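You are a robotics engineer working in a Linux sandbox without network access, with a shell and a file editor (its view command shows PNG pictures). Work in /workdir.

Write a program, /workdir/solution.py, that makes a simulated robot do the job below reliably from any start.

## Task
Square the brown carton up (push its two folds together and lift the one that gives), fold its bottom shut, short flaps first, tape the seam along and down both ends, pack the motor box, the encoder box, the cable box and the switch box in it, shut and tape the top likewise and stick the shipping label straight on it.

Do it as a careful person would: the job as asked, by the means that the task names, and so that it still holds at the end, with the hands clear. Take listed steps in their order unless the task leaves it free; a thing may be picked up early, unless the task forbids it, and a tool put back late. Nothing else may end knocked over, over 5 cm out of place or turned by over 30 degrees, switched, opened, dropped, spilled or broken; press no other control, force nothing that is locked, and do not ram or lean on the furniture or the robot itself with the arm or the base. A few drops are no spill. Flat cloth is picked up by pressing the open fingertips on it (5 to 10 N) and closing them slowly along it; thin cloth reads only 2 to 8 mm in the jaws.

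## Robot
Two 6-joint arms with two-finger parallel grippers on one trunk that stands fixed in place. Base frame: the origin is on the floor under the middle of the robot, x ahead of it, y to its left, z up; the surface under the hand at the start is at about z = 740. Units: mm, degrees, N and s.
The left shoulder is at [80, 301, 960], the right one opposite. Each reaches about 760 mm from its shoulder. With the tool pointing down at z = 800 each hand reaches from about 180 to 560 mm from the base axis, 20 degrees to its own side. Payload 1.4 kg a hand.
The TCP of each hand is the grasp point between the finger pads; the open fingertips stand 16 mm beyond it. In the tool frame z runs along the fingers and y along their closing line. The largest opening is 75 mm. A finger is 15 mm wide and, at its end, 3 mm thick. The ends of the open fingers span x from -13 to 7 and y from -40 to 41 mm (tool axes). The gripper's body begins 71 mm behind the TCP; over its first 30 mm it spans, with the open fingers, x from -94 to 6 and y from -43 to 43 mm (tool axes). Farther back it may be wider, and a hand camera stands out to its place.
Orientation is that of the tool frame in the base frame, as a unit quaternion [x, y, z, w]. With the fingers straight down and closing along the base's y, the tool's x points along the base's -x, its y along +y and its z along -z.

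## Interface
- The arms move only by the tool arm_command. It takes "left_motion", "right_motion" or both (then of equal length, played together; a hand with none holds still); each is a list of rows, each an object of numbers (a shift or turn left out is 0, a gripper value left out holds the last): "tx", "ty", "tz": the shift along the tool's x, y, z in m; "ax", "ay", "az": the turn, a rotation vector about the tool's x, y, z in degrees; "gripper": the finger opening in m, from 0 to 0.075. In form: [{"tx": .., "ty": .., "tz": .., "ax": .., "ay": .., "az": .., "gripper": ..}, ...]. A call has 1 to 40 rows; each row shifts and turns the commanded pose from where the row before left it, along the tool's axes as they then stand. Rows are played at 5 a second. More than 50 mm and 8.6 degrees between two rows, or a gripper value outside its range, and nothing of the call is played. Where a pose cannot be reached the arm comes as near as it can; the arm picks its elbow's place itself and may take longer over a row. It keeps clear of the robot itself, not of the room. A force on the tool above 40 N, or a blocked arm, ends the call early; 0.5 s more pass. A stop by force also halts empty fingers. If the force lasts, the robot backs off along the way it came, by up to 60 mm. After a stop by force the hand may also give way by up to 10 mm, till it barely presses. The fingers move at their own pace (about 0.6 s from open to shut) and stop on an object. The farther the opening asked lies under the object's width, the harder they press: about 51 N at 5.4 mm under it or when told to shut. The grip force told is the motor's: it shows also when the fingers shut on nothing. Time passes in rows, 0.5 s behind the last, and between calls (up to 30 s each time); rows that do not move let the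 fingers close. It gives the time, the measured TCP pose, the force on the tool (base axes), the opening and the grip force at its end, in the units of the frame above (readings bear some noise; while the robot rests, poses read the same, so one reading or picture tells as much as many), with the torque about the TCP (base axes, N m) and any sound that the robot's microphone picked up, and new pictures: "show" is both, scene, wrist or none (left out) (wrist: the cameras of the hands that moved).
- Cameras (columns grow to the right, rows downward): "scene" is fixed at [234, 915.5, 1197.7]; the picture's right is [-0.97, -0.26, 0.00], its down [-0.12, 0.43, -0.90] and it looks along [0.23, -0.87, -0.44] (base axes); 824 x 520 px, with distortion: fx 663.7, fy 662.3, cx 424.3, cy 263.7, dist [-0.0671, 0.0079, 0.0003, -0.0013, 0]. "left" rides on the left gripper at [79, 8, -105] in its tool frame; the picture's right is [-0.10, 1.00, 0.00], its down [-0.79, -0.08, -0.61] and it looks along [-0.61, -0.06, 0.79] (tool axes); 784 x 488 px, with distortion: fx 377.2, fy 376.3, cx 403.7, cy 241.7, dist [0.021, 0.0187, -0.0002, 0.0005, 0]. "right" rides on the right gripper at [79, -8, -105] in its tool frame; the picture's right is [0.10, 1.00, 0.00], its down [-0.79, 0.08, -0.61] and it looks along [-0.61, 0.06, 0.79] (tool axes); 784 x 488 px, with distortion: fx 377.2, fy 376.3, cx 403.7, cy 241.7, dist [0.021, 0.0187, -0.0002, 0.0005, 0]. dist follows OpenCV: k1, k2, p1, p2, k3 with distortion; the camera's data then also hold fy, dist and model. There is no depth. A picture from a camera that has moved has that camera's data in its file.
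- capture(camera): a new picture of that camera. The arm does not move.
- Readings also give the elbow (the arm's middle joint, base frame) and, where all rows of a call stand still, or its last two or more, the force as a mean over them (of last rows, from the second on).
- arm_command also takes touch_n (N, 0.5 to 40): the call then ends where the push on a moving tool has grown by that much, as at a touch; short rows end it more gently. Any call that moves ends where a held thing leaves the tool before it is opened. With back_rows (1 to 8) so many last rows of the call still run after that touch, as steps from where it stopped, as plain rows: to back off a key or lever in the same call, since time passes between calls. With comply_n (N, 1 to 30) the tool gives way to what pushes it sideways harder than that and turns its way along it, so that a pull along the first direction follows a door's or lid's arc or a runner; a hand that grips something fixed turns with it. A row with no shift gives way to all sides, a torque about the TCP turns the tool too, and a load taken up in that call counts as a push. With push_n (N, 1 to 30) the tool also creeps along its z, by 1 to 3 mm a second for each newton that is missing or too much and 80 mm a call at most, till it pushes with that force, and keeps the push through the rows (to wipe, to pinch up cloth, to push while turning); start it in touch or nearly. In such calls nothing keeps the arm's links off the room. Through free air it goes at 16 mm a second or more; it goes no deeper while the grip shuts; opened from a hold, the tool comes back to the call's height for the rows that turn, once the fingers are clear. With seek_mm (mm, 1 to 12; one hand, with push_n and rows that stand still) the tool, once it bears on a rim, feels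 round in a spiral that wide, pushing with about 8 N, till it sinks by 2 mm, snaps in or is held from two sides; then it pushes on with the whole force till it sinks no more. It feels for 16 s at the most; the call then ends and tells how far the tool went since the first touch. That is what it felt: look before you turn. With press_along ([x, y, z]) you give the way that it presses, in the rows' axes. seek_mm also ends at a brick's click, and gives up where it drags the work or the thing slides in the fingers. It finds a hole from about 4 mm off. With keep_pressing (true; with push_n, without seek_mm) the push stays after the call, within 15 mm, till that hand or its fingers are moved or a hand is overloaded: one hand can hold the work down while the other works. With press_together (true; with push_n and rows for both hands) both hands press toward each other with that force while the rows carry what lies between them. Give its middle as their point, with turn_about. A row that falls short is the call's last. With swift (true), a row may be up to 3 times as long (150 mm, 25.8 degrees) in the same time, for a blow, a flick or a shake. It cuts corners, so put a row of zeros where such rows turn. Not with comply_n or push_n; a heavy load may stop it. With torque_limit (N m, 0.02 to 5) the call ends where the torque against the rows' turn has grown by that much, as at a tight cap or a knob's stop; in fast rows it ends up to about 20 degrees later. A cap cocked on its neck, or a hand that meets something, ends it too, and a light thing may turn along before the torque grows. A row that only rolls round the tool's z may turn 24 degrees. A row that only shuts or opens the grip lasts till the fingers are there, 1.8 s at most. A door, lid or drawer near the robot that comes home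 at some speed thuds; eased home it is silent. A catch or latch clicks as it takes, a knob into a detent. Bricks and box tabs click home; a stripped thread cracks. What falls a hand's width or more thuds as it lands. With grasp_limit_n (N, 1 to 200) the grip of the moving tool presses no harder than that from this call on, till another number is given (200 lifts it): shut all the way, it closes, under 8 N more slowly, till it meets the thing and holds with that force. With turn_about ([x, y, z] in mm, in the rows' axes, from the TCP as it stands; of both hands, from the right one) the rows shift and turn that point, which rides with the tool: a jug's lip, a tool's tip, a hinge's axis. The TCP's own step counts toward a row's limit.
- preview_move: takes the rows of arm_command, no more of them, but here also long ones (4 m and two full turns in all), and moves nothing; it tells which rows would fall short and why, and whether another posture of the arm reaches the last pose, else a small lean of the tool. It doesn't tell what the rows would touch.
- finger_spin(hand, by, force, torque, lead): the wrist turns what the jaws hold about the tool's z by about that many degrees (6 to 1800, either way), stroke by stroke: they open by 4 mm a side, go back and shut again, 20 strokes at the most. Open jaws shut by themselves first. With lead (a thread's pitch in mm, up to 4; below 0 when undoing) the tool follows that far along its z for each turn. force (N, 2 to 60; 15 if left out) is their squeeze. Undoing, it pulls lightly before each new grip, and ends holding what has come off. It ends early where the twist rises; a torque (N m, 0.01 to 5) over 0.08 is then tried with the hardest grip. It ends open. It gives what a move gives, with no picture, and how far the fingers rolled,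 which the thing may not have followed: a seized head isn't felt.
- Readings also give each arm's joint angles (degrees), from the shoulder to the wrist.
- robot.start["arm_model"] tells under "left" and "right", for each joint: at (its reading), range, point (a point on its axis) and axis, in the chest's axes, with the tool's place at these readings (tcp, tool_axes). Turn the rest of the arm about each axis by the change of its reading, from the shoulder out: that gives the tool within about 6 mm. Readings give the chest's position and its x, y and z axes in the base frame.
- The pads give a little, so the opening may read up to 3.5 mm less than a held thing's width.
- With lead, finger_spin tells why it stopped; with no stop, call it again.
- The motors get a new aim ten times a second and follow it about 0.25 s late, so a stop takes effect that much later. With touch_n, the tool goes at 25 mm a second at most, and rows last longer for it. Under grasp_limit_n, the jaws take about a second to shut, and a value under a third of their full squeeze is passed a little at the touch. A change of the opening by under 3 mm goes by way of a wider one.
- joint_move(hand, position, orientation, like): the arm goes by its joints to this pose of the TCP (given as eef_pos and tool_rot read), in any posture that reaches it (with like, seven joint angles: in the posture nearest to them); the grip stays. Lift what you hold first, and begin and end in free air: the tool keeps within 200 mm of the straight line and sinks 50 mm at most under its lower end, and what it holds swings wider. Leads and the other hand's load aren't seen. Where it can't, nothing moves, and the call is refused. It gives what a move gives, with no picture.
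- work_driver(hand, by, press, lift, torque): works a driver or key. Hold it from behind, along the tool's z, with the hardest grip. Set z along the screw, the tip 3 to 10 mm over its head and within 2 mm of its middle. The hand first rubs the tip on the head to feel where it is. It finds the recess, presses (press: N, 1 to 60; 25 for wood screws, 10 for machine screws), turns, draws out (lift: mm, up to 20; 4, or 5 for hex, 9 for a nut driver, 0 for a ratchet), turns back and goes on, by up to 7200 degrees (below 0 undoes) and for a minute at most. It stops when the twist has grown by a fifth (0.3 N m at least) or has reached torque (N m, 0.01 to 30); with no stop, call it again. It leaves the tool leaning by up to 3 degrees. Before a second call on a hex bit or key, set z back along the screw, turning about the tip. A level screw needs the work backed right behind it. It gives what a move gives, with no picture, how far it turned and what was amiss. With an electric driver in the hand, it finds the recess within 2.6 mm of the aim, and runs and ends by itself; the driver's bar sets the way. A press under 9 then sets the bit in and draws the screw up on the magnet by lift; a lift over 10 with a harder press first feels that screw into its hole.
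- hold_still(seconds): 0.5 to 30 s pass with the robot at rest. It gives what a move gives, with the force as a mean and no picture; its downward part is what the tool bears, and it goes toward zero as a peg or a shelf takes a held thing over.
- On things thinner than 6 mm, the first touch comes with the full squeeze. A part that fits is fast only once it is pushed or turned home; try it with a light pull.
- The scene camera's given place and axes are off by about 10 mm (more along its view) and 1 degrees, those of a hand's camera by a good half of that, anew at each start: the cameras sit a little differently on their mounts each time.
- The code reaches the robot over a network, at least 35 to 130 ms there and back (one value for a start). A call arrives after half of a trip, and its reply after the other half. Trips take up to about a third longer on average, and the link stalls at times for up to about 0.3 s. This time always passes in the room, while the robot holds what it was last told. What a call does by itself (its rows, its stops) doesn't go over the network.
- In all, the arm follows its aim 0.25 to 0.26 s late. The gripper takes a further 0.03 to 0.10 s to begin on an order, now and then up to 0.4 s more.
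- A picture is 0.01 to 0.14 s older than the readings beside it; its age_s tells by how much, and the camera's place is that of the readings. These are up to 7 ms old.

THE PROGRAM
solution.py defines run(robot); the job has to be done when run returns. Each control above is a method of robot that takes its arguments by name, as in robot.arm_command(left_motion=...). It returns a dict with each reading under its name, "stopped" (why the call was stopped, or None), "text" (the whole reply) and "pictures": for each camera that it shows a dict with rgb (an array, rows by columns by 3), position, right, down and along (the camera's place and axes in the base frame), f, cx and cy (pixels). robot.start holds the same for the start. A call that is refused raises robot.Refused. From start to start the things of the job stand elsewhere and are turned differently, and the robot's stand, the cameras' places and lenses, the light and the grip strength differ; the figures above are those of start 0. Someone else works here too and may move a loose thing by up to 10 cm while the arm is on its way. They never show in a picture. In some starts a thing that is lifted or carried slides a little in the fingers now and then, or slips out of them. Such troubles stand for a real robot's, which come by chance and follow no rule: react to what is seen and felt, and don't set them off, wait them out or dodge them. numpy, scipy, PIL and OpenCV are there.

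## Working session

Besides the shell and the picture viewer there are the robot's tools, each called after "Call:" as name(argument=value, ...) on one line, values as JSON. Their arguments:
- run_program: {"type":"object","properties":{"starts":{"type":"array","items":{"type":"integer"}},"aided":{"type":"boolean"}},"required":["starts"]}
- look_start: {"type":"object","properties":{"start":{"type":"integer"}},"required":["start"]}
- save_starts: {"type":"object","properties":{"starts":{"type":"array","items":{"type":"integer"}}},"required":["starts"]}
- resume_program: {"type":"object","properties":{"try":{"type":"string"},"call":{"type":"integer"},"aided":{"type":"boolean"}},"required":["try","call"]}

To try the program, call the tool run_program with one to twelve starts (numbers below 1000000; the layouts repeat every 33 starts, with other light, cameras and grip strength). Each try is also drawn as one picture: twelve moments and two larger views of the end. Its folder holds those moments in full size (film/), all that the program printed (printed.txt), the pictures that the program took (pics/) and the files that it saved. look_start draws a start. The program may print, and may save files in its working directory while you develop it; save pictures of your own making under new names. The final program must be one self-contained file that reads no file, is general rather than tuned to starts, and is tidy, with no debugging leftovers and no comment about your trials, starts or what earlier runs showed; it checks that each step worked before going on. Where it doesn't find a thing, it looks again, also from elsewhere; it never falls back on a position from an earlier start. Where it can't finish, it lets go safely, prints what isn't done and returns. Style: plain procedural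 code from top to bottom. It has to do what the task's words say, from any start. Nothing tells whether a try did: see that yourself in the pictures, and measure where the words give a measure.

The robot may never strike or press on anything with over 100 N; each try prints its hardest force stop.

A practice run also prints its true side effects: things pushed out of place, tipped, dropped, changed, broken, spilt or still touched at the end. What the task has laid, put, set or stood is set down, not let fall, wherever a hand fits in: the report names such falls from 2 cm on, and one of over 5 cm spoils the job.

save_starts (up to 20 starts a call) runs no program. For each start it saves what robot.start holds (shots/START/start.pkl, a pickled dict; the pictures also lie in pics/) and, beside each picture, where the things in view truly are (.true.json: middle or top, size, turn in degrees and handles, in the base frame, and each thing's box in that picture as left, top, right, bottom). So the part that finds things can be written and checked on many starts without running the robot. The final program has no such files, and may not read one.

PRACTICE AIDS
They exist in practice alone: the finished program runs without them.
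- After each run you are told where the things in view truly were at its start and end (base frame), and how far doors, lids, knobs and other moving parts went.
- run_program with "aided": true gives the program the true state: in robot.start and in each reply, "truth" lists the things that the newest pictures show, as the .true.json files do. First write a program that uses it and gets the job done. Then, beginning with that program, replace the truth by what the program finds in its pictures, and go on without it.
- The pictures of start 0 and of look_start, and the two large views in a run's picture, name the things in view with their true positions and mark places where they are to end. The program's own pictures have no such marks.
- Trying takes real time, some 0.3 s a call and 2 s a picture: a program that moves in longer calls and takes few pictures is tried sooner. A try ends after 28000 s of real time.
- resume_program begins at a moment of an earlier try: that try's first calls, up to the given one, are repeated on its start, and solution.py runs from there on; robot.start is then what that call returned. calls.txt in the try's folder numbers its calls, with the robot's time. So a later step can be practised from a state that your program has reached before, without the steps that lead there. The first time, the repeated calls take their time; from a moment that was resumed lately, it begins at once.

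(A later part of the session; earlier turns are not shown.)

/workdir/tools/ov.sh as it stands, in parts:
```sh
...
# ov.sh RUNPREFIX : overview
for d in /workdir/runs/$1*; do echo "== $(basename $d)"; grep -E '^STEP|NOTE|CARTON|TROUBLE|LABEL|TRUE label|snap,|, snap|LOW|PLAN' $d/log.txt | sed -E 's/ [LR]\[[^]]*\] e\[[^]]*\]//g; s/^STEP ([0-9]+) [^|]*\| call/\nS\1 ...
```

```bash
cd /workdir; sed -n '366,382p' runs/107_start33/log.txt | cut -c1-330; python3 tools/tapestat.py 107 | sed 's/np.float64//g' | cut -c1-260; grep -c "no tape went\|does not take hold" runs/*/log.txt | grep -v ":0"
```

```text
   TROUBLE Failed('the tape does not take hold') ['shut_and_tape:2042', 'lay_tape:1557']
snap s056_trouble_scene call 245
   TRUE c[369.0, -70.0, 876.0] yaw-32.0 tilt90 babo=90 bato=10 frbo=90 frto=-8 lebo=95 leto=0 lewa=88 ribo=93 rito=0
#246 t=430.3 get_clear L[320.2  39.2 962.4] e[-1.7 -0.1 -3.9] F[-0.3  0.3 -1.6] w44.0 R[ 544.1  -87.9 1091.1] e[ 0.4 -1.1 -0.8] F[ 0.2 -0.4 -5.1] w21.8 
#247 t=431.4 get_clear L[ 311.1   48.1 1028.5] e[ 0.2  0.2 -3.6] F[ 0.1  3.2 -2.8] w44.0 R[ 544.1  -87.9 1091.1] e[ 0.4 -1.1 -0.8] F[ 0.6  0.4 -4.4] w21.8 
#248 t=432.2 get_clear L[ 311.1   48.1 1029. ] e[ 0.1  0.2 -3.2] F[-0.5 -0.1 -1.5] w44.0 R[ 544.1  -87.9 1091.1] e[ 0.4 -1.1 -0.8] F[ 0.2 -0.2 -4.1] w21.8 
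#249 t=434.1 get_clear L[ 290.7  329.4 1041.9] e[ 0.7 -0.6  1.9] F[ 1.9 -1.1  0.2] w44.0 
#250 t=434.9 settle L[ 290.   330.2 1039.9] e[-0.   0.2 -0.1] F[ 0.2 -0.4  0.9] w44.0 R[ 544.1  -87.9 1091.1] e[ 0.4 -1.1 -0.8] F[ 2.  -0.1 -4. ] w21.8 
   PLAN rest 0.4s gap 1 r:carton ends 1 r:carton, 11 r:right shoulder
#251 t=437.9 get_clear R[ 293.4 -331.1 1047. ] e[ 3.4 -1.1  7. ] F[ 2.6 -1.2  3.6] w0.0 heard: thud
#252 t=438.6 settle L[ 290.   329.7 1039.9] e[-0.  -0.3 -0.1] F[ 0.1 -0.3  0.1] w44.0 R[ 293.4 -331.5 1047. ] e[ 3.4 -1.5  7. ] F[-0.4  0.1 -0.8] w0.0 stopped (right hand): the held thing left the tool; the commanded pose is now the measured one
#253 t=445.4 lay_gun_down R[ 453.6 -439.6  948.9] e[10.7  7.1 18.9] F[ 3.7 -2.   0.6] w0.0 
#254 t=447.4 lay_gun_down R[ 461.5 -440.   809.3] e[18.5  6.7 33.3] F[ 0.  -0.5  6. ] w0.0 
#255 t=448.6 lay_gun_down R[ 467.8 -439.3  808. ] e[24.8  7.3 49. ] F[-3.1 -0.2 11.8] w0.0 
#256 t=449.3 lay_gun_down R[ 467.6 -440.7  807. ] e[24.6  6.  49. ] F[-3.8 -1.1 17.2] w0.0 
#257 t=450.5 lay_gun_down R[ 488.8 -454.3  811.8] e[45.9 -7.6 53.8] F[-0.8 -1.9 14.4] w59.9 
#258 t=451.7 lay_gun_down R[ 446.3 -444.6  870.8] e[3.4 2.1 0.8] F[-1.1  0.8 -0.7] w60.7 
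107_start33 5 free s-169 z-67 v-2 | wall s-118 z-60 v-6 F [(4.2), (11.2), (10.6), (10.1)] | top z [6, 6, 6, -41] - - r r - rr r rrr r - - S - left [(125, -65), (126, -107)]
107_start33 5 free s-169 z-66 v-3 | wall s-119 z-60 v-6 F [(1.6), (11.6), (11.1), (2.4)] | top z [-61, -41, -34, -63] - - - - - - - - - - - - left [(-102, -40), (-138, -30)]
107_start33 5 free s-165 z-65 v-4 | wall s-114 z-61 v-7 F [(-3.1), (13.7), (13.1), (0.6)] | top z [-62, -40, -30] - - - - - - - - left []
107_start33 5 free s-167 z-63 v-3 | wall s-107 z-62 v-6 F [(-0.6), (12.0), (14.1), (-1.3)] | top z [] - - - - left []
107_start37 5 free s-168 z-66 v-2 | wall s-123 z-62 v-6 F [(1.8), (13.0), (8.9), (7.3)] | top z [4, 5, 8, -11] - - r r r - rr rrr r - r r S left [(125, -33), (127, -75)]
107_start37 14 free s-169 z-60 v-5 | wall s-116 z-66 v-4 F [(2.3), (10.5), (14.3), (10.7)] | top z [8, 8, 10, 10] - rr rS r - r rr rrr r - r rrS S left [(135, -16), (135, -56)]
107_start41 5 free s-169 z-65 v-2 | wall s-123 z-62 v-7 F [(3.4), (7.7), (10.8), (10.3)] | top z [11, 12, 11, 11] - - r r - r rr rrr r - r r S left [(128, -13), (128, -54)]
107_start41 14 free s-169 z-58 v-2 | wall s-121 z-67 v-4 F [(-0.3), (11.2), (13.6), (7.5)] | top z [10, 11, 10, 10] - r rrS r - r r rrr r - r rrS S left [(132, -17), (132, -58)]
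107_start47 5 free s-168 z-66 v-2 | wall s-127 z-59 v-7 F [(2.6), (12.9), (8.5), (-2.2)] | top z [-61, -40, -35, -62] - - - - - - - - - - left []
107_start47 5 free s-165 z-65 v-3 | wall s-119 z-61 v-6 F [(-4.7), (14.7), (16.5), (1.5)] | top z [-64] - - - - - - left []
107_start47 5 free s-171 z-63 v-1 | wall s-127 z-62 v-5 F [(5.1), (11.0), (7.5), (0.0)] | top z [-62, -39, -33, -63] - - - - - - - - - left []
107_start47 5 free s-166 z-63 v-2 | wall s-122 z-62 v-8 F [(-5.3), (12.4), (14.7), (3.4)] | top z [] - - - - - left []
107_start47 5 free s-169 z-65 v-2 | wall s-128 z-63 v-8 F [(3.1), (13.0), (9.6), (3.3)] | top z [-60, -42, -34, -64] - - - - - - - - - - left []
107_start47 5 free s-164 z-66 v-3 | wall s-123 z-60 v-10 F [(-3.8), (15.0), (12.4), (-3.3)] | top z [-63] - - - - - - left []
107_start52 5 free s-167 z-66 v0 | wall s-121 z-58 v-8 F [(4.2), (12.9), (13.5), (9.7)] | top z [6, 7, 7, -10] - - r r - r rr rrr r - r r S left [(127, -37), (128, -76)]
107_start52 14 free s-167 z-58 v-3 | wall s-118 z-68 v-5 F [(0.1), (12.4), (11.5), (10.8)] | top z [5, 7, 7, 6] - rr rS r - r rr rrr r - r rrS S left [(131, -20), (132, -59)]
107_start56 5 free s-169 z-64 v-2 | wall s-124 z-64 v-7 F [(-0.4), (11.4), (9.1), (9.6)] | top z [9, 10, 13, -8] - - r r - r rr rrr r - r r S left [(124, -30), (124, -73)]
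107_start59 5 free s-168 z-66 v-2 | wall s-121 z-63 v-9 F [(2.6), (14.4), (10.3), (7.7)] | top z [8, 8, 8, -2] - - r r - r rr rrr r - r r S left [(127, -22), (127, -67)]
107_start59 14 free s-167 z-60 v-2 | wall s-116 z-66 v-5 F [(0.2), (11.2), (10.9), (9.8)] | top z [7, 8, 7, 7] - rr rS r - r rr rrr r - r rrS S left [(132, -17), (132, -60)]
107_start61 5 free s-170 z-65 v-3 | wall s-119 z-64 v-7 F [(1.6), (10.7), (10.7), (10.5)] | top z [8, 9, 9, 7] - - r r - r rr rrr r - r r S left [(129, -16), (129, -58)]
107_start61 14 free s-168 z-57 v0 | wall s-115 z-67 v-5 F [(-2.2), (10.0), (10.2), (9.9)] | top z [7, 8, 8, 8] - r rrS r - r r rrr r - r rrS S left [(135, -17), (136, -59)]
107_start63 5 free s-169 z-66 v-2 | wall s-123 z-61 v-7 F [(2.0), (12.1), (9.0), (14.6)] | top z [10, 11, 11, 11] - - r r - r rr rrr r - r r S left [(127, -12), (128, -56)]
107_start63 14 free s-168 z-58 v-4 | wall s-122 z-65 v-6 F [(0.9), (13.4), (14.3), (10.5)] | top z [5, 7, 7, 7] - r rS r - r rr rrr r - r rrS S left [(129, -18), (130, -58)]
107_start64 5 free s-169 z-66 v-2 | wall s-122 z-61 v-8 F [(0.7), (11.3), (11.6), (7.4)] | top z [7, 6, 6, 6] - - r r - r r rrr r - r r S left [(128, -17), (127, -59)]
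107_start64 14 free s-169 z-59 v-2 | wall s-118 z-68 v-6 F [(-1.4), (8.2), (10.0), (13.3)] | top z [9, 9, 8, 8] - r rrS r - r r rrr r - r rrS S left [(134, -16), (134, -59)]
107_start65 5 free s-169 z-66 v0 | wall s-124 z-60 v-4 F [(0.1), (11.2), (9.7), (9.2)] | top z [4, 4, 7, -13] - - r r r r rr rrr r - r r S left [(125, -35), (126, -79)]
107_start65 14 free s-170 z-62 v-2 | wall s-118 z-63 v-6 F [(-4.2), (10.8), (11.1), (9.6)] | top z [4, 5, 6, 6] - r rS r - r rr rrr r - r rrS S left [(129, -17), (130, -61)]
runs/102_start58/log.txt:1
runs/104_start40/log.txt:1
runs/104_start41/log.txt:3
runs/104_start42/log.txt:1
runs/107_start33/log.txt:2
```

```bash
cd /workdir; grep -n "STEP\|TROUBLE" runs/107_start47/log.txt | cut -c1-260 | tail -12; n=$(grep -n "TROUBLE" runs/107_start47/log.txt | head -1 | cut -d: -f1); sed -n "$((n-42)),$((n+22))p" runs/107_start47/log.txt | cut -c1-290
```

```text
1:STEP 0 finding the things | call 0 t=0.0 rt=0 cpu=0
86:STEP 1 making room | call 63 t=69.0 rt=171 cpu=20
141:STEP 2 squaring the carton | call 105 t=138.4 rt=280 cpu=24
208:STEP 3 turning its bottom up | call 143 t=209.6 rt=400 cpu=28
225:STEP 4 folding the short bottom flaps | call 154 t=241.3 rt=448 cpu=30
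241:STEP 5 shutting and taping the bottom | call 165 t=260.2 rt=480 cpu=31
286:   TROUBLE Failed('a move was stopped: stopped in row 1 (right hand): the held thing left the tool; the commanded pose is now the measured one') ['shut_and_tape:2042', 'lay_tape:1548', 'swing:426', 'play:2213', 'play:269']
385:   TROUBLE Failed('a move was stopped: stopped in row 5 (right hand): the arm was blocked; the commanded pose is now the measured one') ['shut_and_tape:2042', 'lay_tape:1552', 'roll:1537', 'move:284', 'play:2213', 'play:269']
473:   TROUBLE Failed('a move was stopped: stopped in row 11 (right hand): the arm was blocked; the commanded pose is now the measured one') ['shut_and_tape:2042', 'lay_tape:1551', 'roll:1537', 'move:284', 'play:2213', 'play:269']
564:   TROUBLE Failed('a move was stopped: stopped in row 4 (right hand): the arm was blocked; the commanded pose is now the measured one') ['shut_and_tape:2042', 'lay_tape:1552', 'roll:1537', 'move:284', 'play:2213', 'play:269']
605:   TROUBLE Failed('the tape gun is nowhere to be seen') ['shut_and_tape:2036', 'make_gun_ready:1938', 'find_gun:1063', 'find:832']
642:   TROUBLE Failed('the tape gun is nowhere to be seen') ['shut_and_tape:2036', 'make_gun_ready:1938', 'find_gun:1063', 'find:832']
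snap s046_findgun_right call 170
   FIT gun red [ 443.3 -481.6   53.8] sd [0.7 0.8 0.5] share 0.72 views 1
   GUN [ 443.3 -481.6] 53.8 true ([446.0, -482.0, 769.0], 53.0, 0)
#171 t=270.9 slide L[394.4 187.3 904.7] e[-0.1  1.8  2.1] F[-2.1  0.6  0.7] w0.0 R[ 389.6 -137.3  899.8] e[ 2.  -1.1  0.2] F[1.1 0.6 0.3] w0.0 
#172 t=273.0 slide L[395.4 157.9 905. ] e[ 1.5 20.1 -7.5] F[-2.1  6.   1.3] w0.0 R[ 387.1 -109.5  898.7] e[  6.  -22.7 -14.5] F[ 0.8 -5.7  0.6] w0.0 
   NOTE apart 253.89 252
#173 t=276.9 slide L[298.3  64.4 906.2] e[-24.   14.2 -26.7] F[-3.4  3.8 -0.2] w0.0 R[511.5 -95.6 899.1] e[ 30.3 -21.4  -6.3] F[ 0.6 -2.8 -1.2] w0.0 
   NOTE slid 253.04
#174 t=278.5 slide L[275.8  80.9 903.7] e[ 0.9 -1.3  1.1] F[ 0.6 -0.7  0.6] w0.0 R[ 530.3 -108.9  900.5] e[ 0.6 -1.2  0.8] F[-6.   0.6 -0.3] w0.0 
#175 t=284.6 look_from L[ 283.5  223.2 1080.6] e[ 0.1 -0.3 -1. ] F[-1.1  1.2 -3. ] w75.1 R[ 284.4 -235.8 1080.3] e[-0.7  1.4  1. ] F[-0.9 -0.1 -2.1] w74.8 
#176 t=285.4 settle L[ 284.1  223.5 1080.9] e[ 0.7 -0.1 -0.7] F[ 1.   0.2 -1.3] w75.1 R[ 284.5 -235.8 1080.3] e[-0.6  1.3  1. ] F[-0.2 -0.6  0. ] w74.8 
#177 t=286.3 settle L[ 284.1  223.5 1080.9] e[ 0.7 -0.1 -0.7] F[-0.1  0.3 -0.7] w75.1 R[ 285.2 -237.1 1080.5] e[0.1 0.1 1.2] F[-0.5  0.   0.5] w74.8 
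snap s047_findcarton_left call 178
snap s048_findcarton_right call 179
   FIT card [404. -14. -37.] sd [0.5 0.5 0.3] share 0.88 views 2
   CARTON half shut at the bottom [404. -14.] -37.0 err u -0.8 v 1.6 yaw -2.0
   TRUE c[351.0, -85.0, 876.0] yaw-35.0 tilt90 babo=-1 frbo=-1 frto=0 lebo=93 leto=0 lewa=88 ribo=93
#180 t=289.9 fold_long_flaps L[ 450.3   50.1 1071.8] e[-2.2  2.3 -0.6] F[-2.4  2.4 -2.5] w59.8 R[ 327.5 -138.7 1038.4] e[-0.3 -1.   0.9] F[ 0.9 -1.   0.9] w0.0 
#181 t=291.2 fold_long_flaps L[451.9  48.3 981.3] e[-0.6  0.5 -1.1] F[ 2.9 -1.1 -0.2] w59.8 R[ 345.8 -112.9 1001.6] e[-0.1  0.8  2.2] F[ 0.1 -1.   2.6] w0.0 
#182 t=292.0 fold_long_flaps L[453.   50.3 981.1] e[-1.9 -0.7 -1.3] F[ 0.7 -1.5  1. ] w32.0 
#183 t=296.7 fold_long_flaps L[448.6  45.7 981.8] e[ 1.6  5.2 -0.6] F[1.1 0.5 0.5] w32.0 R[391.3 -53.4 940.1] e[24.  22.1 45.9] F[-0.8 -1.8 11. ] w0.0 
#184 t=298.3 fold_long_flaps L[ 406.1   77.2 1003.2] e[-0.  -0.4 -0.3] F[ 1.4 -2.2  1.9] w44.2 R[389.3 -52.6 938.1] e[38.7 38.7 63.3] F[-0.3 -1.4 16.7] w0.0 
#185 t=302.0 fold_long_flaps L[359.9  21.3 944.9] e[ 28.8 -16.   31.8] F[2.9 1.6 4.6] w44.2 R[390.4 -52.5 937.9] e[34.2 34.5 61.1] F[-1.8 -3.  17.2] w0.0 
snap s049_far80_scene call 186
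   TRUE c[355.0, -85.0, 876.0] yaw-33.0 tilt90 babo=88 frbo=90 frto=1 lebo=93 leto=0 lewa=88 ribo=93
#187 t=303.8 fold_long_flaps L[358.9  22.7 940.5] e[ 44.1 -41.3  69.1] F[-2.5  3.5 19.4] w44.2 
   NOTE held flaps 0.41 -2.37
#188 t=306.6 fold_long_flaps R[ 305.5 -166.1 1010.6] e[0.5 1.8 1. ] F[2.5 0.7 1.1] w0.0 
#189 t=309.2 look_from R[ 292.  -226.9 1055.7] e[ 1.1 -1.1 -2.1] F[-1.1 -0.5 -4.1] w74.8 
#190 t=310.1 settle L[358.3  22.  940.4] e[ 43.5 -42.   69. ] F[-3.1  2.9 20. ] w44.2 R[ 291.1 -225.7 1056.4] e[ 0.3  0.2 -1.4] F[ 1.2  0.1 -1.1] w74.8 
snap s050_findcarton_right call 191
   FIT card [405.6  -8.7 -34.2] sd [0.7 0.8 0.6] share 0.83 views 1
   CARTON shut at the bottom [405.6  -8.7] -34.2 err u -2.9 v 5.5 yaw -1.2
   TRUE c[355.0, -86.0, 876.0] yaw-33.0 tilt90 babo=89 frbo=90 frto=2 lebo=94 leto=0 lewa=88 ribo=93
#192 t=319.2 grasp_gun R[ 467.9 -445.   870.6] e[-1.9  0.3  0.6] F[-1.2  2.   1.3] w63.9 
snap s051_still_right call 193
   NOTE still there [ 0.9 -3.6 -0.2] 0.81 0.9
#194 t=321.2 grasp_gun R[ 469.9 -446.2  760.5] e[ 0.1 -0.9  2.5] F[ 0.3 -1.5  0.3] w63.9 
#195 t=322.4 grasp_gun R[ 470.9 -445.9  760.1] e[ 1.  -0.7  2.1] F[0.8 0.4 1.8] w21.8 
   NOTE gun width 21.8
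#196 t=324.7 take_gun R[ 476.8 -440.9  942.9] e[ 7.   4.4 12.9] F[-0.6  0.5 -0.8] w0.0 
#197 t=325.9 lay_tape R[ 476.7 -440.8  942.7] e[-114.7 -316.7 -217.3] F[-0.9  0.4 -0.6] w0.0 stopped in row 1 (right hand): the held thing left the tool; the commanded pose is now the measured one
   TROUBLE Failed('a move was stopped: stopped in row 1 (right hand): the held thing left the tool; the commanded pose is now the measured one') ['shut_and_tape:2042', 'lay_tape:1548', 'swing:426', 'play:2213', 'play:269']
snap s052_trouble_scene call 198
   TRUE c[363.0, -94.0, 876.0] yaw-33.0 tilt90 babo=80 frbo=81 lebo=93 leto=0 lewa=88 ribo=93
#199 t=327.5 get_clear L[ 373.5    8.  1062.8] e[ 18.6 -15.4  79.3] F[ 0.2  0.  -0.2] w44.2 R[ 471.5 -445.2  973.8] e[-1.   0.4 -3.1] F[-0.6  0.9 -0.6] w0.0 
#200 t=328.7 get_clear L[ 344.5   30.6 1116.8] e[ 3.5 -3.  70.3] F[-1.   0.3 -1.2] w44.2 R[ 471.8 -445.4  973.8] e[-0.6  0.2 -3.1] F[ 0.4  0.6 -0.3] w0.0 
#201 t=329.5 get_clear L[ 344.4   30.8 1116.5] e[ 3.3 -2.8 70. ] F[-0.2  0.1 -0.8] w44.2 R[ 471.8 -445.4  973.8] e[-0.6  0.2 -3.1] F[-0.4 -0.9 -1.1] w0.0 
#202 t=331.8 get_clear L[ 302.1  316.8 1036. ] e[ 12.1 -13.2  -4. ] F[-0.1 -2.   0.4] w44.2 
#203 t=332.8 settle L[ 289.3  330.1 1038.9] e[-0.7  0.1 -1.1] F[-1.4  0.1 -2.7] w44.2 R[ 471.8 -445.4  973.8] e[-0.6  0.2 -3.1] F[ 0.7 -0.6 -1.1] w0.0 
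#204 t=337.4 get_clear R[ 289.6 -330.8 1041.8] e[-0.4 -0.8  1.8] F[ 1.3 -1.1  1.6] w0.0 
#205 t=338.2 settle L[ 289.6  329.8 1039.4] e[-0.4 -0.2 -0.6] F[-0.2  0.8 -1.1] w44.2 R[ 290.  -330.3 1040.7] e[ 0.  -0.3  0.7] F[ 0.6 -1.2  1. ] w0.0 
#206 t=340.5 look_from L[ 290.9  210.6 1059.8] e[ 0.1  1.3 -0.7] F[-1.2  0.6 -3.6] w75.1 R[ 292.3 -221.  1057.7] e[-0.3 -0.4 -0.1] F[ 0.1 -0.2  0.4] w75.1 
#207 t=341.3 settle L[ 290.8  209.2 1060. ] e[-0.1 -0.2 -0.5] F[0.3 0.5 0. ] w75.1 R[ 292.  -221.1 1057.1] e[-0.5 -0.5 -0.6] F[ 0.  -0.6  0.6] w75.1 
#208 t=342.2 settle L[ 290.7  209.2 1060. ] e[-0.1 -0.2 -0.5] F[0.4 0.1 0.7] w75.1 R[ 292.  -221.1 1057.1] e[-0.5 -0.5 -0.6] F[ 0.4 -0.9  0.8] w75.1 
snap s053_findcarton_left call 209
snap s054_findcarton_right call 210
   FIT card [415.4 -20.7 -36.4] sd [0.6 0.6 0.4] share 0.62 views 2
   FIT card [415.2 -20.3 -36.5] sd [0.6 0.6 0.4] share 0.46 views 2
   CARTON shut at the bottom [415.4 -20.7] -36.4 err u 0.1 v 3.9 yaw -3.4
   TRUE c[363.0, -95.0, 876.0] yaw-33.0 tilt90 babo=53 bato=0 frbo=54 frto=2 lebo=93 leto=0 lewa=88 ribo=93
#211 t=346.8 look_from R[ 407.  -338.6  974.6] e[-0.3  0.8  0.7] F[-5.1  0.3 -2.2] w75.1 
#212 t=347.6 settle L[ 290.7  209.2 1060. ] e[-0.1 -0.2 -0.5] F[-0.2 -0.4 -0.5] w75.1 R[ 407.4 -338.7  974.5] e[0.1 0.7 0.7] F[-1.9 -0.3 -0.5] w75.1 
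snap s055_findgun_right call 213
   FIT gun red [ 487.7 -564.9   63.4] sd [0.7 1.  0.8] share 0.71 views 1
```

```bash
cd /workdir; sed -n '306,400p' runs/107_start47/log.txt | cut -c1-250 | grep -v "settle\|look_from"; echo ......; sed -n '552,612p' runs/107_start47/log.txt | cut -c1-250 | grep -v "settle\|look_from"
```

```text
snap s055_findgun_right call 213
   FIT gun red [ 487.7 -564.9   63.4] sd [0.7 1.  0.8] share 0.71 views 1
   GUN [ 487.7 -564.9] 63.4 true ([489.0, -565.0, 769.0], 63.0, 0)
#214 t=350.7 grasp_gun R[ 492.5 -549.4  869.6] e[-2.4  1.1 -0.4] F[-4.3  2.1 -0.9] w63.9 
snap s056_still_right call 215
   NOTE still there [ 1.3 -4.7 -0.5] 0.95 0.87
#216 t=352.8 grasp_gun R[ 494.1 -550.9  770.2] e[-0.8 -0.3  4.2] F[1.3 0.1 0.2] w63.9 
#217 t=354.0 grasp_gun R[ 494.6 -550.8  770.5] e[-0.3 -0.3  4.5] F[-2.7  1.2  0.4] w21.8 
   NOTE gun width 21.8
#218 t=356.0 shift_gun R[ 460.  -543.8  771.5] e[3.8 0.3 3.5] F[ 3.5 -1.1  0.1] w21.8 
#219 t=356.9 shift_gun R[ 459.3 -543.8  770.5] e[3.1 0.3 4.5] F[ 1.1 -0.4  2.7] w21.8 
#220 t=357.9 shift_gun R[ 457.1 -544.1  767.7] e[0.9 0.  1.7] F[-1.1  0.2  0.5] w63.6 
#221 t=359.1 shift_gun R[ 456.4 -541.9  866.7] e[ 0.1  2.3 -3.3] F[-4.1  1.7 -1.2] w63.6 
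snap s057_findgun_right call 224
   FIT gun red [ 448.7 -554.6   54.6] sd [0.8 0.9 0.5] share 0.67 views 1
   GUN [ 448.7 -554.6] 54.6 true ([450.0, -555.0, 769.0], 54.0, 0)
#225 t=369.9 slide L[285.3  76.1 903.9] e[-0.6  0.3  1.3] F[-1.9  1.1  0.3] w0.0 R[ 539.6 -127.2  897.3] e[ 0.3 -4.7 -2.3] F[-6.   0.4 -0.9] w0.0 
#226 t=372.4 slide L[309.4  61.2 900.5] e[-27.3  17.2 -31.7] F[-3.6  3.6  0.8] w0.0 R[ 515.7 -107.3  897.7] e[ 27.  -19.1  -6.8] F[ 0.9 -3.2 -1.1] w0.0 
   NOTE apart 252.59 252
#227 t=374.6 slide L[296.6  66.9 901.5] e[-25.7  16.6 -31.4] F[-2.5  3.3 -1. ] w0.0 R[509.7 -93.  897.5] e[ 28.5 -18.8  -7.9] F[ 5.3 -3.  -0.7] w0.0 
   NOTE slid 252.78
#228 t=376.3 slide L[275.4  81.5 902.1] e[ 0.5 -0.7 -0.5] F[ 0.8 -0.8 -0.8] w0.0 R[ 529.  -108.7  901.3] e[-0.6 -1.   1.6] F[-4.6  0.3 -1.4] w0.0 
snap s058_findcarton_left call 232
snap s059_findcarton_right call 233
   FIT card [403.2  -8.5 -33. ] sd [0.7 0.6 0.4] share 0.69 views 2
   CARTON shut at the bottom [403.2  -8.5] -33.0 err u -0.6 v 4.0 yaw -2.0
   TRUE c[354.0, -85.0, 876.0] yaw-31.0 tilt90 babo=53 bato=0 frbo=53 frto=1 lebo=93 leto=0 lewa=88 ribo=93
#234 t=388.2 fold_long_flaps L[ 446.3   58.9 1073.2] e[-1.1  2.5  0.8] F[-2.5  3.6 -3. ] w59.8 R[ 334.3 -138.4 1036.4] e[-1.4 -1.2 -1.1] F[0.4 0.2 0.6] w0.0 
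#235 t=389.4 fold_long_flaps L[447.2  56.  981.2] e[-0.1 -0.4 -1.3] F[ 4.2 -2.   1.1] w59.8 R[ 353.4 -113.  1002.4] e[ 1.3 -0.9  2.9] F[-0.5  0.1  1.2] w0.0 
#236 t=390.8 fold_long_flaps L[447.8  58.9 980.6] e[-1.7 -0.9 -1.9] F[-1.1 -0.3 -0.6] w32.0 
#237 t=395.4 fold_long_flaps L[442.   47.8 982.2] e[-0.5 -1.  -0.4] F[ 0.8 -0.3 -0.2] w32.0 R[398.1 -47.2 939.4] e[26.9 23.  44.5] F[ 0.1 -0.4 12.4] w0.0 
#238 t=397.1 fold_long_flaps L[ 398.5   82.9 1001.4] e[-0.6 -0.1 -2. ] F[ 2.3 -2.1  0.4] w43.9 R[396.6 -47.7 938.1] e[41.  38.  62.7] F[ 1.3  0.9 17.7] w0.0 
#239 t=400.7 fold_long_flaps L[342.8  19.  943.4] e[ 13.7 -19.7  29.3] F[-1.1  0.1 10. ] w43.5 R[401.4 -42.7 937.5] e[40.6 38.5 60.2] F[ 0.2  0.  15.3] w0.0 
snap s060_far80_scene call 240
   TRUE c[359.0, -77.0, 876.0] yaw-31.0 tilt90 babo=90 frbo=90 frto=-5 lebo=93 leto=0 lewa=88 ribo=93
#241 t=402.5 fold_long_flaps L[342.   19.7 937.7] e[ 29.2 -46.3  65.2] F[-5.6  1.5 22.2] w43.9 
   NOTE held flaps -2.68 -2.46
#242 t=405.2 fold_long_flaps R[ 316.9 -165.8 1009.9] e[1.8 3.1 0.3] F[ 2.7 -0.5  2.1] w0.0 
snap s061_findcarton_right call 245
   FIT card [400.1  -5.7 -32.3] sd [1.  0.8 0.8] share 0.68 views 1
   CARTON shut at the bottom [400.1  -5.7] -32.3 err u -4.7 v -4.6 yaw -1.3
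   TRUE c[359.0, -77.0, 876.0] yaw-31.0 tilt90 babo=90 frbo=90 frto=-5 lebo=93 leto=0 lewa=88 ribo=93
#246 t=417.8 grasp_gun R[ 474.1 -516.6  869.8] e[-0.6  1.3 -0.2] F[-3.2  2.9  0.7] w63.9 
snap s062_still_right call 247
   NOTE still there [-0.3 -3.8 -0.4] 0.87 0.93
#248 t=419.8 grasp_gun R[ 475.3 -518.5  760.9] e[ 0.6 -0.6  2.9] F[-1.3  1.9  1.4] w63.9 
#249 t=421.0 grasp_gun R[ 476.5 -518.4  759.7] e[ 1.7 -0.5  1.7] F[-0.1  0.4  1.4] w21.8 
   NOTE gun width 21.8
#250 t=423.3 take_gun R[ 475.7 -517.1  925.9] e[ 1.   0.8 -4.1] F[ 0.2 -0.3 -5.3] w21.8 
#251 t=430.3 lay_tape R[ 591.9 -115.9 1156.2] e[ 2.1 -1.2 -3.8] F[ 5.  -0.9 -2. ] w21.8 
#252 t=431.8 roll R[ 577.7 -108.3 1053.3] e[ 0.7 -1.6 -4.7] F[ 2.9 -0.4 -2.2] w21.8 
      ROLL [-170  -62    0] s -168 z -66 v -2
#253 t=434.2 roll R[ 544.   -91.7 1059.5] e[ 66.3 -38.6  30.8] F[11.3 -6.4 -2. ] w22.4 
      ROLL [-136.   -57.9    0.     9.5] s -127 z -59 v -7
#254 t=435.6 roll R[ 542.2  -88.5 1079.7] e[ 70.1 -40.1  18.2] F[ 6.9 -4.9 -7.5] w22.4 
      ROLL [-127.2  -30.     0.     9.5   -0.5] s -127 z -39 v -6
#255 t=437.3 roll R[ 551.7  -93.6 1084.6] e[ 0.7 -3.4 -1.4] F[-3.1 -0.6 -5.8] w21.8 
      ROLL [-139.2  -34.     0. ] s -143 z -36 v -3
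#256 t=438.3 roll R[ 574.6 -107.4 1054.8] e[-2.5 -0.7 -3.2] F[-5.7  0.  -5.5] w21.8 
      ROLL [-170  -62    0] s -165 z -65 v -3
#257 t=441.0 roll R[ 541.1  -88.4 1056.6] e[ 79.  -40.9  33.5] F[13.3 -6.6 -1.5] w23.1 
      ROLL [-136.   -59.4    0.    11.5] s -119 z -61 v -6
#258 t=442.4 roll R[ 536.1  -85.  1078.7] e[ 86.  -45.7  21.1] F[15.  -7.4 -3.5] w23.1 
      ROLL [-119.1  -30.     0.    11.5   -0.5] s -117 z -40 v -7
#259 t=444.2 roll R[ 548.2  -90.9 1085.5] e[ 4.1 -4.9 -0.5] F[ 1.8  0.  -2.6] w21.8 
      ROLL [-131.1  -34.     0. ] s -142 z -35 v -2
#260 t=445.4 roll R[ 574.9 -105.1 1057.4] e[-2.1  1.6 -0.6] F[-5.  -0.6 -6. ] w21.8 
      ROLL [-170  -62    0] s -166 z -62 v -0
#261 t=448.2 roll R[ 538.9  -89.1 1052.9] e[ 88.7 -45.4  34.5] F[15.5 -6.  -2.4] w23.1 
      ROLL [-136.   -61.8    0.    13. ] s -116 z -64 v -9
#262 t=450.4 roll R[ 549.9  -97.4 1064.4] e[113.4 -62.9   9.1] F[ 3.7 -0.5 -2.4] w21.8 stops so far: 1 ; stopped in row 5 (right hand): the arm was blocked; the commanded pose is now the measured one
   TROUBLE Failed('a move was stopped: stopped in row 5 (right hand): the arm was blocked; the commanded pose is now the measured one') ['shut_and_tape:2042', 'lay_tape:1552', 'roll:1537', 'move:284', 'play:2213', 'play:269']
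snap s063_trouble_scene call 263
   TRUE c[362.0, -87.0, 876.0] yaw-32.0 tilt90 babo=85 bato=1 frbo=79 lebo=93 leto=0 lewa=88 ribo=93
#264 t=451.9 get_clear L[ 344.6    0.6 1052.1] e[ 10.2 -19.1  70.8] F[-1.9  1.4 -1.2] w43.9 R[ 541.5  -88.3 1084.3] e[-8.4  9.1  9.9] F[-1.4  0.7 -5.9] w21.8 stops so far: 1
#265 t=453.2 get_clear L[ 321.7   23.2 1109.7] e[ 0.2 -6.8 64.5] F[-0.2  0.9 -2. ] w43.9 R[ 541.5  -88.3 1084.3] e[-8.4  9.1  9.9] F[ 0.6  0.7 -4.7] w21.8 stops so far: 1
#266 t=454.0 get_clear L[ 321.4   22.5 1109.1] e[-0.2 -7.5 63.9] F[ 0.4  0.4 -0.6] w43.9 R[ 541.5  -88.3 1084.3] e[-8.4  9.1  9.9] F[ 0.7 -1.4 -4.7] w21.8 stops so far: 1
#267 t=456.2 get_clear L[ 305.3  315.3 1036.9] e[ 15.3 -14.7  -3.1] F[ 1.3 -0.8  0.4] w43.9 stops so far: 1
#269 t=460.2 get_clear R[ 289.3 -330.6 1051.7] e[-0.7 -0.6 11.7] F[ 2.1 -0.3 -1.6] w21.8 stops so far: 1
#271 t=467.4 lay_gun_down R[ 476.1 -517.4  932.3] e[1.3 0.5 2.3] F[ 4.3 -4.1 -2.9] w21.8 stops so far: 1
#272 t=469.4 lay_gun_down R[ 475.8 -519.9  779.3] e[ 1.  -2.   3.3] F[-1.9  0.9 -3.8] w21.8 stops so far: 1
#273 t=470.6 lay_gun_down R[ 475.7 -520.8  762.8] e[ 0.9 -3.   3.8] F[-0.5  1.2 -4.4] w21.8 stops so far: 1
#274 t=471.5 lay_gun_down R[ 474.7 -520.   759.7] e[-0.1 -2.1  1.7] F[ 3.  -1.7  3.1] w21.8 stops so far: 1
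#275 t=472.5 lay_gun_down R[ 474.7 -520.   759.7] e[-0.1 -2.1  1.7] F[ 1.7 -1.3  0.4] w59.8 stops so far: 1
#276 t=473.7 lay_gun_down R[ 473.4 -518.   864.7] e[-1.3 -0.1 -5.3] F[-2.   1.6 -2.3] w59.8 stops so far: 1
......
      ROLL [-170  -62    0] s -164 z -66 v -3
#376 t=694.0 roll R[ 537.1  -92.6 1058.4] e[ 78.9 -43.5  33.5] F[12.9 -7.7 -2.4] w22.4 stops so far: 2
      ROLL [-136.   -57.8    0.    11.5] s -123 z -60 v -10
#377 t=695.4 roll R[ 534.2  -87.5 1076.1] e[ 85.1 -45.   18.5] F[10.8 -6.2 -6.4] w22.8 stops so far: 2
      ROLL [-122.5  -30.     0.    11.5   -0.5] s -120 z -42 v -8
#378 t=697.3 roll R[ 545.2  -92.8 1087. ] e[ 2.4 -3.7  1. ] F[-4.8 -1.1 -5.3] w21.8 stops so far: 2
      ROLL [-134.5  -34.     0. ] s -143 z -34 v -2
#379 t=698.3 roll R[ 570.9 -109.8 1055.5] e[-1.9 -1.7 -2.5] F[-2.9 -0.1 -4.6] w21.8 stops so far: 2
      ROLL [-170  -62    0] s -167 z -64 v -4
#380 t=701.1 roll R[ 535.1  -87.8 1054. ] e[ 88.7 -42.4  33.7] F[13.4 -7.6 -1.9] w23.1 stops so far: 2
      ROLL [-136.   -59.9    0.    13. ] s -116 z -63 v -8
#381 t=703.2 roll R[ 544.6  -95.8 1065.5] e[112.4 -59.8  10.3] F[ 3.1 -1.8 -2.7] w21.8 stops so far: 3 ; stopped in row 4 (right hand): the arm was blocked; the commanded pose is now the measured one
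   TROUBLE Failed('a move was stopped: stopped in row 4 (right hand): the arm was blocked; the commanded pose is now the measured one') ['shut_and_tape:2042', 'lay_tape:1552', 'roll:1537', 'move:284', 'play:2213', 'play:269']
snap s081_trouble_scene call 382
   TRUE c[358.0, -87.0, 876.0] yaw-32.0 tilt90 babo=85 bato=1 frbo=79 lebo=93 leto=-0 lewa=88 ribo=93
#383 t=704.8 get_clear L[ 340.6   -2.2 1053.1] e[  8.7 -20.8  71.8] F[ 0.6  1.1 -0.6] w43.5 R[ 536.5  -88.7 1084.3] e[-8.   7.1  8.8] F[ 0.3  0.7 -4.9] w21.8 stops so far: 3
#384 t=706.0 get_clear L[ 319.9   21.6 1110.6] e[ 0.8 -7.2 65.4] F[-0.7  1.5 -2.4] w43.5 R[ 536.5  -88.7 1084.3] e[-8.   7.1  8.8] F[ 0.7 -0.2 -5.9] w21.8 stops so far: 3
#385 t=706.8 get_clear L[ 320.    22.  1111.3] e[ 0.8 -6.8 66. ] F[ 0.5  0.2 -1.4] w43.5 R[ 536.5  -88.7 1084.3] e[-8.   7.1  8.8] F[ 0.9 -0.6 -5.1] w21.8 stops so far: 3
#386 t=709.1 get_clear L[ 304.4  315.7 1039.4] e[ 14.4 -14.3  -0.6] F[1.4 1.3 2.4] w43.5 stops so far: 3
#388 t=713.3 get_clear R[ 293.  -332.9 1054.4] e[ 3.  -2.9 14.4] F[ 0.9 -0.3  1.2] w0.0 heard: thud ; stops so far: 3 ; stopped in row 10 (right hand): the held thing left the tool; the commanded pose is now the measured one
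#389 t=719.8 lay_gun_down R[ 480.4 -511.8  949.5] e[ 8.1  6.6 19.5] F[-5.2  5.  -2.3] w0.0 stops so far: 3
#390 t=721.8 lay_gun_down R[ 482.5 -515.6  796.2] e[10.3  2.8 20.2] F[-1.   0.7  1.3] w0.0 stops so far: 3
#391 t=723.0 lay_gun_down R[ 483.8 -517.7  780.5] e[11.6  0.7 21.5] F[-2.   2.1 -0.4] w0.0 stops so far: 3
#392 t=723.9 lay_gun_down R[ 473.9 -520.5  760.6] e[ 1.7 -2.1  2.6] F[-1.8  1.   0.4] w0.0 stops so far: 3
#393 t=725.1 lay_gun_down R[ 473.7 -520.   760.3] e[ 1.5 -1.6  2.3] F[ 2.4 -2.8 -0.4] w60.2 stops so far: 3
#394 t=726.3 lay_gun_down R[ 472.  -517.6  867.1] e[-0.2  0.7 -2.9] F[-0.1  1.  -1.3] w60.2 stops so far: 3
snap s082_findcarton_left call 398
snap s083_findcarton_right call 399
   FIT card [386.7   4.  -36.4] sd [0.6 0.6 0.4] share 0.76 views 2
   CARTON shut at the bottom [386.7   4. ] -36.4 err u -0.0 v 2.2 yaw -2.4
   TRUE c[334.0, -68.0, 876.0] yaw-34.0 tilt90 babo=53 frbo=54 frto=-1 lebo=93 leto=-0 lewa=88 ribo=93
snap s084_findgun_right call 402
   FIT gun red [ 623.6 -375.1  -36.9] sd [3.8 4.4 2.1] share 0.23 views 1
   FIT gun red [ 613.2 -410.1  -10.9] sd [3.8 2.9 2. ] share 0.25 views 1
   FIT gun red [ 609.4 -525.2   69.1] sd [32.6  6.4 14. ] share 0.23 views 1
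snap s085_findgun_right call 405
   FIT gun red [ 626.9 -363.6  -34.2] sd [2.9 3.7 2.3] share 0.25 views 2
   FIT gun red [ 614.6 -411.5  -10.1] sd [3.1 1.9 1.3] share 0.24 views 2
   FIT gun red [ 617.6 -525.7   71.6] sd [32.8  4.7 14. ] share 0.29 views 2
snap s086_findgun_right call 408
   FIT gun red [ 747.  -552.4   79.3] sd [33.1  2.7 14. ] share 0.17 views 3
   FIT gun red [ 625.2 -366.8  -31.7] sd [2.7 3.  1.9] share 0.20 views 3
   FIT gun red [ 672.9 -523.7   44.1] sd [27.2 19.1 14. ] share 0.18 views 3
   TROUBLE Failed('the tape gun is nowhere to be seen') ['shut_and_tape:2036', 'make_gun_ready:1938', 'find_gun:1063', 'find:832']
snap s087_trouble_scene call 409
   TRUE c[334.0, -68.0, 876.0] yaw-34.0 tilt90 babo=53 bato=1 frbo=54 lebo=93 leto=-0 lewa=88 ribo=93
#410 t=751.5 get_clear L[ 281.2  211.7 1059.4] e[0. 0. 0.] F[ 0.3 -0.4 -0.7] w74.5 R[ 387.7 -278.3 1071.3] e[-0.4 -0.7 -0.8] F[-0.7 -0.8 -1.7] w75.1 stops so far: 3
#411 t=752.4 get_clear L[ 281.2  211.7 1059.4] e[0. 0. 0.] F[0.4 0.5 0.6] w74.5 R[ 387.7 -278.3 1071.3] e[-0.4 -0.7 -0.8] F[-1.4 -0.1 -0.4] w75.1 stops so far: 3
#412 t=753.2 get_clear L[ 281.2  211.7 1059.4] e[0. 0. 0.] F[-0.2  0.1  0.2] w74.5 R[ 387.7 -278.3 1071.3] e[-0.4 -0.7 -0.8] F[-0.7  0.3 -0.4] w75.1 stops so far: 3
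#413 t=755.4 get_clear L[ 289.5  330.4 1039.3] e[-0.5  0.4 -0.7] F[ 0.9 -1.3  0.7] w74.5 stops so far: 3
```

```bash
cd /workdir; python3 tools/tapestat.py 102 104 105 106 | sed 's/np.float64//g' | cut -c1-230; grep -n "heard" runs/107_start47/log.txt | sed 's/ [LR]\[.* w/ w/' | cut -c1-150; grep -h "grasp_force\|grip force" runs/107_start47/calls.txt | head -3; head -c 600 runs/107_start47/calls.txt
```

```text
102_start35 5 free s-167 z-63 v-1 | wall s-128 z-61 v-5 F [(2.0), (4.0), (7.8), (6.8)] | top z [5, 6, 8, 8] - - r r - r rr rrr r - r r S left [(125, -11), (125, -53)]
102_start35 14 free s-167 z-56 v-1 | wall s-122 z-67 v-2 F [(-0.8), (6.8), (10.8), (8.0)] | top z [3, 6, 6, 7] - r rS r - r rr rrr r - r r S left [(129, -11), (130, -53)]
102_start50 5 free s-167 z-64 v-4 | wall s-127 z-64 v-6 F [(-1.0), (10.4), (7.6), (9.0)] | top z [6, 7, 9, 10] - - r r - r rr rrr r - r r S left [(127, -13), (127, -55)]
102_start50 14 free s-167 z-60 v-3 | wall s-123 z-67 v-5 F [(1.1), (9.5), (8.4), (8.3)] | top z [4, 6, 7, 7] - r rS r - r rr rrr r - r rrS S left [(132, -14), (132, -58)]
102_start52 5 free s-168 z-64 v-2 | wall s-130 z-61 v-6 F [(1.8), (5.3), (8.2), (3.4)] | top z [5, 5, 6, 7] - - r r - r rr rr r - r r S left [(125, -16), (126, -53)]
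102_start52 14 free s-171 z-60 v-2 | wall s-124 z-65 v-5 F [(3.3), (6.5), (8.8), (7.4)] | top z [5, 5, 5, 7] - r rS r - r rr rrr r - r rrS S left [(131, -14), (132, -57)]
102_start58 5 free s-167 z-62 v1 | wall s-127 z-61 v-3 F [(2.8), (9.9), (7.8), (6.9)] | top z [2, 2, 4, 3] - - r r r r rr rr r - r r S left [(119, -2), (125, -47)]
102_start58 14 free s-165 z-57 v2 | wall s-124 z-67 v0 F [(0.4), (10.4), (8.4), (3.0)] | top z [1, 2, 2, 2] - r - - rS r rS rr r - r rS rS left [(121, 2), (69, 2)]
102_start58 14 free s-168 z-60 v-3 | wall s-124 z-69 v-4 F [(0.9), (9.5), (8.6), (2.8)] | top z [0, 1, 1, 1] - r rS r r - rr rrr r - r r S left [(128, -14), (129, -57)]
102_start62 5 free s-168 z-61 v-1 | wall s-126 z-61 v-5 F [(1.2), (5.2), (7.8), (5.8)] | top z [11, 12, 12, 12] - - r r - r rr rrr r - r r S left [(130, -12), (130, -54)]
102_start62 14 free s-168 z-54 v0 | wall s-123 z-66 v-1 F [(0.0), (10.9), (8.4), (8.5)] | top z [10, 11, 9, 10] - r rrS r - r rr rrr r - r rrS S left [(135, -12), (136, -54)]
104_start38 5 free s-167 z-64 v-4 | wall s-129 z-61 v-8 F [(2.5), (9.0), (9.0), (7.0)] | top z [9, 11, 11, 11] - - r r - r rr rrr r - r r S left [(129, -12), (129, -56)]
104_start38 14 free s-169 z-59 v-1 | wall s-125 z-67 v-6 F [(0.8), (9.1), (5.8), (6.8)] | top z [7, 9, 9, 9] - r rrS r - r rr rrr r - r rrS S left [(133, -12), (133, -56)]
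104_start40 5 free s-166 z-61 v-2 | wall s-130 z-63 v-6 F [(5.3), (7.0), (5.8), (7.1)] | top z [5, 7, 9, 9] - - - - - r - - - - - - - left [(125, -12), (126, -53)]
104_start40 5 free s-167 z-66 v-2 | wall s-129 z-60 v-5 F [(2.3), (9.7), (10.0), (8.1)] | top z [5, 7, 9, 9] - - r r - - rrr rrr r - r r S left [(125, -13), (125, -56)]
104_start41 5 free s-166 z-66 v-1 | wall s-128 z-62 v-7 F [(4.2), (11.5), (7.0), (8.0)] | top z [12, 12, 12, 11] - - - - - - - - - - - - - left [(129, -13), (129, -56)]
104_start41 5 free s-168 z-64 v-1 | wall s-129 z-64 v-4 F [(4.0), (10.3), (10.4), (6.1)] | top z [9, 10, 10, 10] - - - - - - rr rrr r - r r S left [(126, -14), (126, -56)]
104_start41 5 free s-168 z-65 v-3 | wall s-129 z-63 v-5 F [(2.4), (7.9), (6.8), (7.4)] | top z [12, 12, 12, 11] - - - - - - r rrr r - r r S left [(126, -13), (126, -56)]
104_start42 5 free s-167 z-67 v0 | wall s-127 z-59 v-2 F [(-0.5), (10.1), (6.1), (7.2)] | top z [5, 5, 5, 4] - - r r r - rr rrr r - r r S left [(124, -13), (125, -53)]
104_start42 14 free s-168 z-57 v1 | wall s-125 z-67 v-1 F [(1.6), (10.4), (9.9), (7.5)] | top z [1, 2, 1, 2] - r rS r r - rr rrr r - r - rS left [(105, 5), (68, 0)]
104_start42 14 free s-170 z-60 v-3 | wall s-122 z-65 v-6 F [(0.2), (10.0), (10.1), (6.8)] | top z [4, 4, 4, 3] - r rS r - r rr rrr r - r r rSS left [(129, -13), (130, -57)]
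104_start44 5 free s-168 z-61 v-3 | wall s-127 z-63 v-5 F [(3.3), (9.2), (7.6), (5.1)] | top z [6, 7, 8, 7] - - r r - r rr rr r - r r S left [(127, -14), (128, -54)]
104_start44 14 free s-167 z-55 v0 | wall s-122 z-66 v-4 F [(-1.3), (8.3), (7.8), (8.0)] | top z [4, 5] - r rS r - - rr left []
104_start44 14 free s-170 z-61 v-4 | wall s-122 z-67 v-7 F [(1.1), (11.0), (12.3), (8.3)] | top z [4, 5, 5, 5] - r rS r - r rr rrr r - r rrS S left [(131, -13), (131, -58)]
104_start46 5 free s-167 z-61 v-2 | wall s-130 z-63 v-5 F [(2.7), (9.7), (7.6), (11.5)] | top z [13, 13, 13, 12] - - r r - r rr rr r - r r S left [(126, -10), (127, -54)]
104_start47 5 free s-167 z-65 v-1 | wall s-133 z-64 v-6 F [(3.1), (9.8), (9.3), (6.7)] | top z [9, 9, 9, 9] - - - - - - - - - - - - - left [(125, -14), (126, -60)]
104_start48 5 free s-165 z-63 v-2 | wall s-130 z-62 v-5 F [(1.2), (11.4), (11.1), (7.6)] | top z [7, 8, 9, 8] - - r r - r rr rr r - r r S left [(127, -12), (128, -55)]
104_start48 14 free s-168 z-60 v-2 | wall s-126 z-67 v-5 F [(0.1), (12.2), (7.0), (10.9)] | top z [5, 5, 6, 6] - r rS r - r rr rrr r - r rrS S left [(131, -12), (131, -56)]
104_start51 5 free s-165 z-62 v-1 | wall s-129 z-61 v-3 F [(3.7), (11.0), (10.6), (8.0)] | top z [7, 8] - - r r - r rr left []
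104_start51 5 free s-169 z-66 v-1 | wall s-132 z-61 v-4 F [(0.3), (5.4), (6.7), (7.6)] | top z [6, 6, 9, 8] - - - - - - rr rrr r left []
104_start51 5 free s-167 z-68 v-2 | wall s-131 z-60 v-5 F [(2.4), (6.3), (7.1), (8.7)] | top z [6, 8, 9, 9] - - - - - - rr rrr r left []
104_start51 5 free s-169 z-66 v-3 | wall s-130 z-62 v-5 F [(-1.0), (8.0), (8.0), (9.8)] | top z [4, 5] - - - - - - - left []
104_start53 5 free s-165 z-60 v0 | wall s-129 z-63 v-4 F [(0.6), (9.4), (8.6), (7.4)] | top z [7, 7, 8, 8] - - r r - r rr rr r - r r S left [(125, -12), (125, -53)]
104_start53 14 free s-166 z-58 v0 | wall s-125 z-65 v-3 F [(-1.5), (9.1), (9.2), (7.6)] | top z [6, 7, 7, 8] - r rS r - r rr rrr r - - rrS S left [(129, -10), (130, -52)]
104_start54 5 free s-163 z-65 v-1 | wall s-130 z-62 v-3 F [(2.7), (5.7), (8.6), (6.8)] | top z [6, 6] - - r - - rS - left []
104_start54 5 free s-167 z-67 v-4 | wall s-128 z-64 v-10 F [(1.3), (9.6), (8.5), (8.0)] | top z [6, 5] - - - - - - - left []
104_start54 5 free s-167 z-66 v-3 | wall s-131 z-60 v-4 F [(2.8), (6.9), (8.6), (7.3)] | top z [-18, -21] - - r r - - - left []
104_start54 5 free s-167 z-67 v-1 | wall s-132 z-60 v-4 F [(2.1), (7.4), (9.4), (6.2)] | top z [5, 6] - - r - - - S left []
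104_start55 5 free s-168 z-66 v-2 | wall s-129 z-60 v-6 F [(3.1), (9.3), (5.8), (7.2)] | top z [10, 11, 11, 12] - - r r - r rr rr r - r r S left [(126, -11), (127, -52)]
104_start55 14 free s-166 z-57 v-4 | wall s-126 z-65 v-5 F [(3.1), (9.4), (10.9), (8.5)] | top z [8, 10, 10, 10] - r rS r - r rr rrr r - r rrS S left [(131, -11), (132, -52)]
572:#388 t=713.3 get_clear w0.0 heard: thud ; stops so far: 3 ; stopped in row 10 (right hand): the held thing left the tool; the commanded pose is no
1 2.4 s arm_command
2 3.2 s joint_move
3 4.1 s joint_move
4 4.2 s capture
5 4.5 s capture
6 6.7 s arm_command
7 7.5 s joint_move
8 8.3 s joint_move
9 8.4 s capture
10 8.7 s capture
11 13.6 s arm_command
12 14.4 s joint_move
13 15.3 s joint_move
14 15.4 s capture
15 15.7 s capture
16 19.5 s arm_command
17 20.3 s joint_move
18 21.2 s joint_move
19 21.3 s capture
20 21.6 s capture
21 26.1 s arm_command
22 27.0 s joint_move
23 27.8 s joint_move
24 27.9 s capture
25 28.3 s capture
26 31.1 s arm_command
27 31.9 s joint_move
28 32.7 s joint_move
29 32.8 s capture
30 33.2 s capture
31 35.7 s arm_commaTraceback (most recent call last):
  File "/workdir/tools/tapestat.py", line 4, in <module>
    L=open(d+'/log.txt').read().split('\n'); step=0
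      ~~~~^^^^^^^^^^^^^^
FileNotFoundError: [Errno 2] No such file or directory: 'runs/105_start4/log.txt'
```

```bash
cd /workdir; python3 - <<'E'
import cv2,numpy as np
fs=['runs/107_start47/s051_still_right.png','runs/107_start47/s062_still_right.png','runs/107_start33/s047_still_right.png','runs/107_start33/s055_still_right.png','runs/107_start47/s046_findgun_right.png','runs/107_start47/s057_findgun_right.png']
ims=[cv2.imread(f) for f in fs]
for im,f in zip(ims,fs): cv2.putText(im,f[9:],(5,20),0,0.6,(0,255,255),1)
cv2.imwrite('/tmp/m.png',np.vstack([np.hstack(ims[i:i+2]) for i in (0,2,4)]))
E
```

```text
(no output)
```

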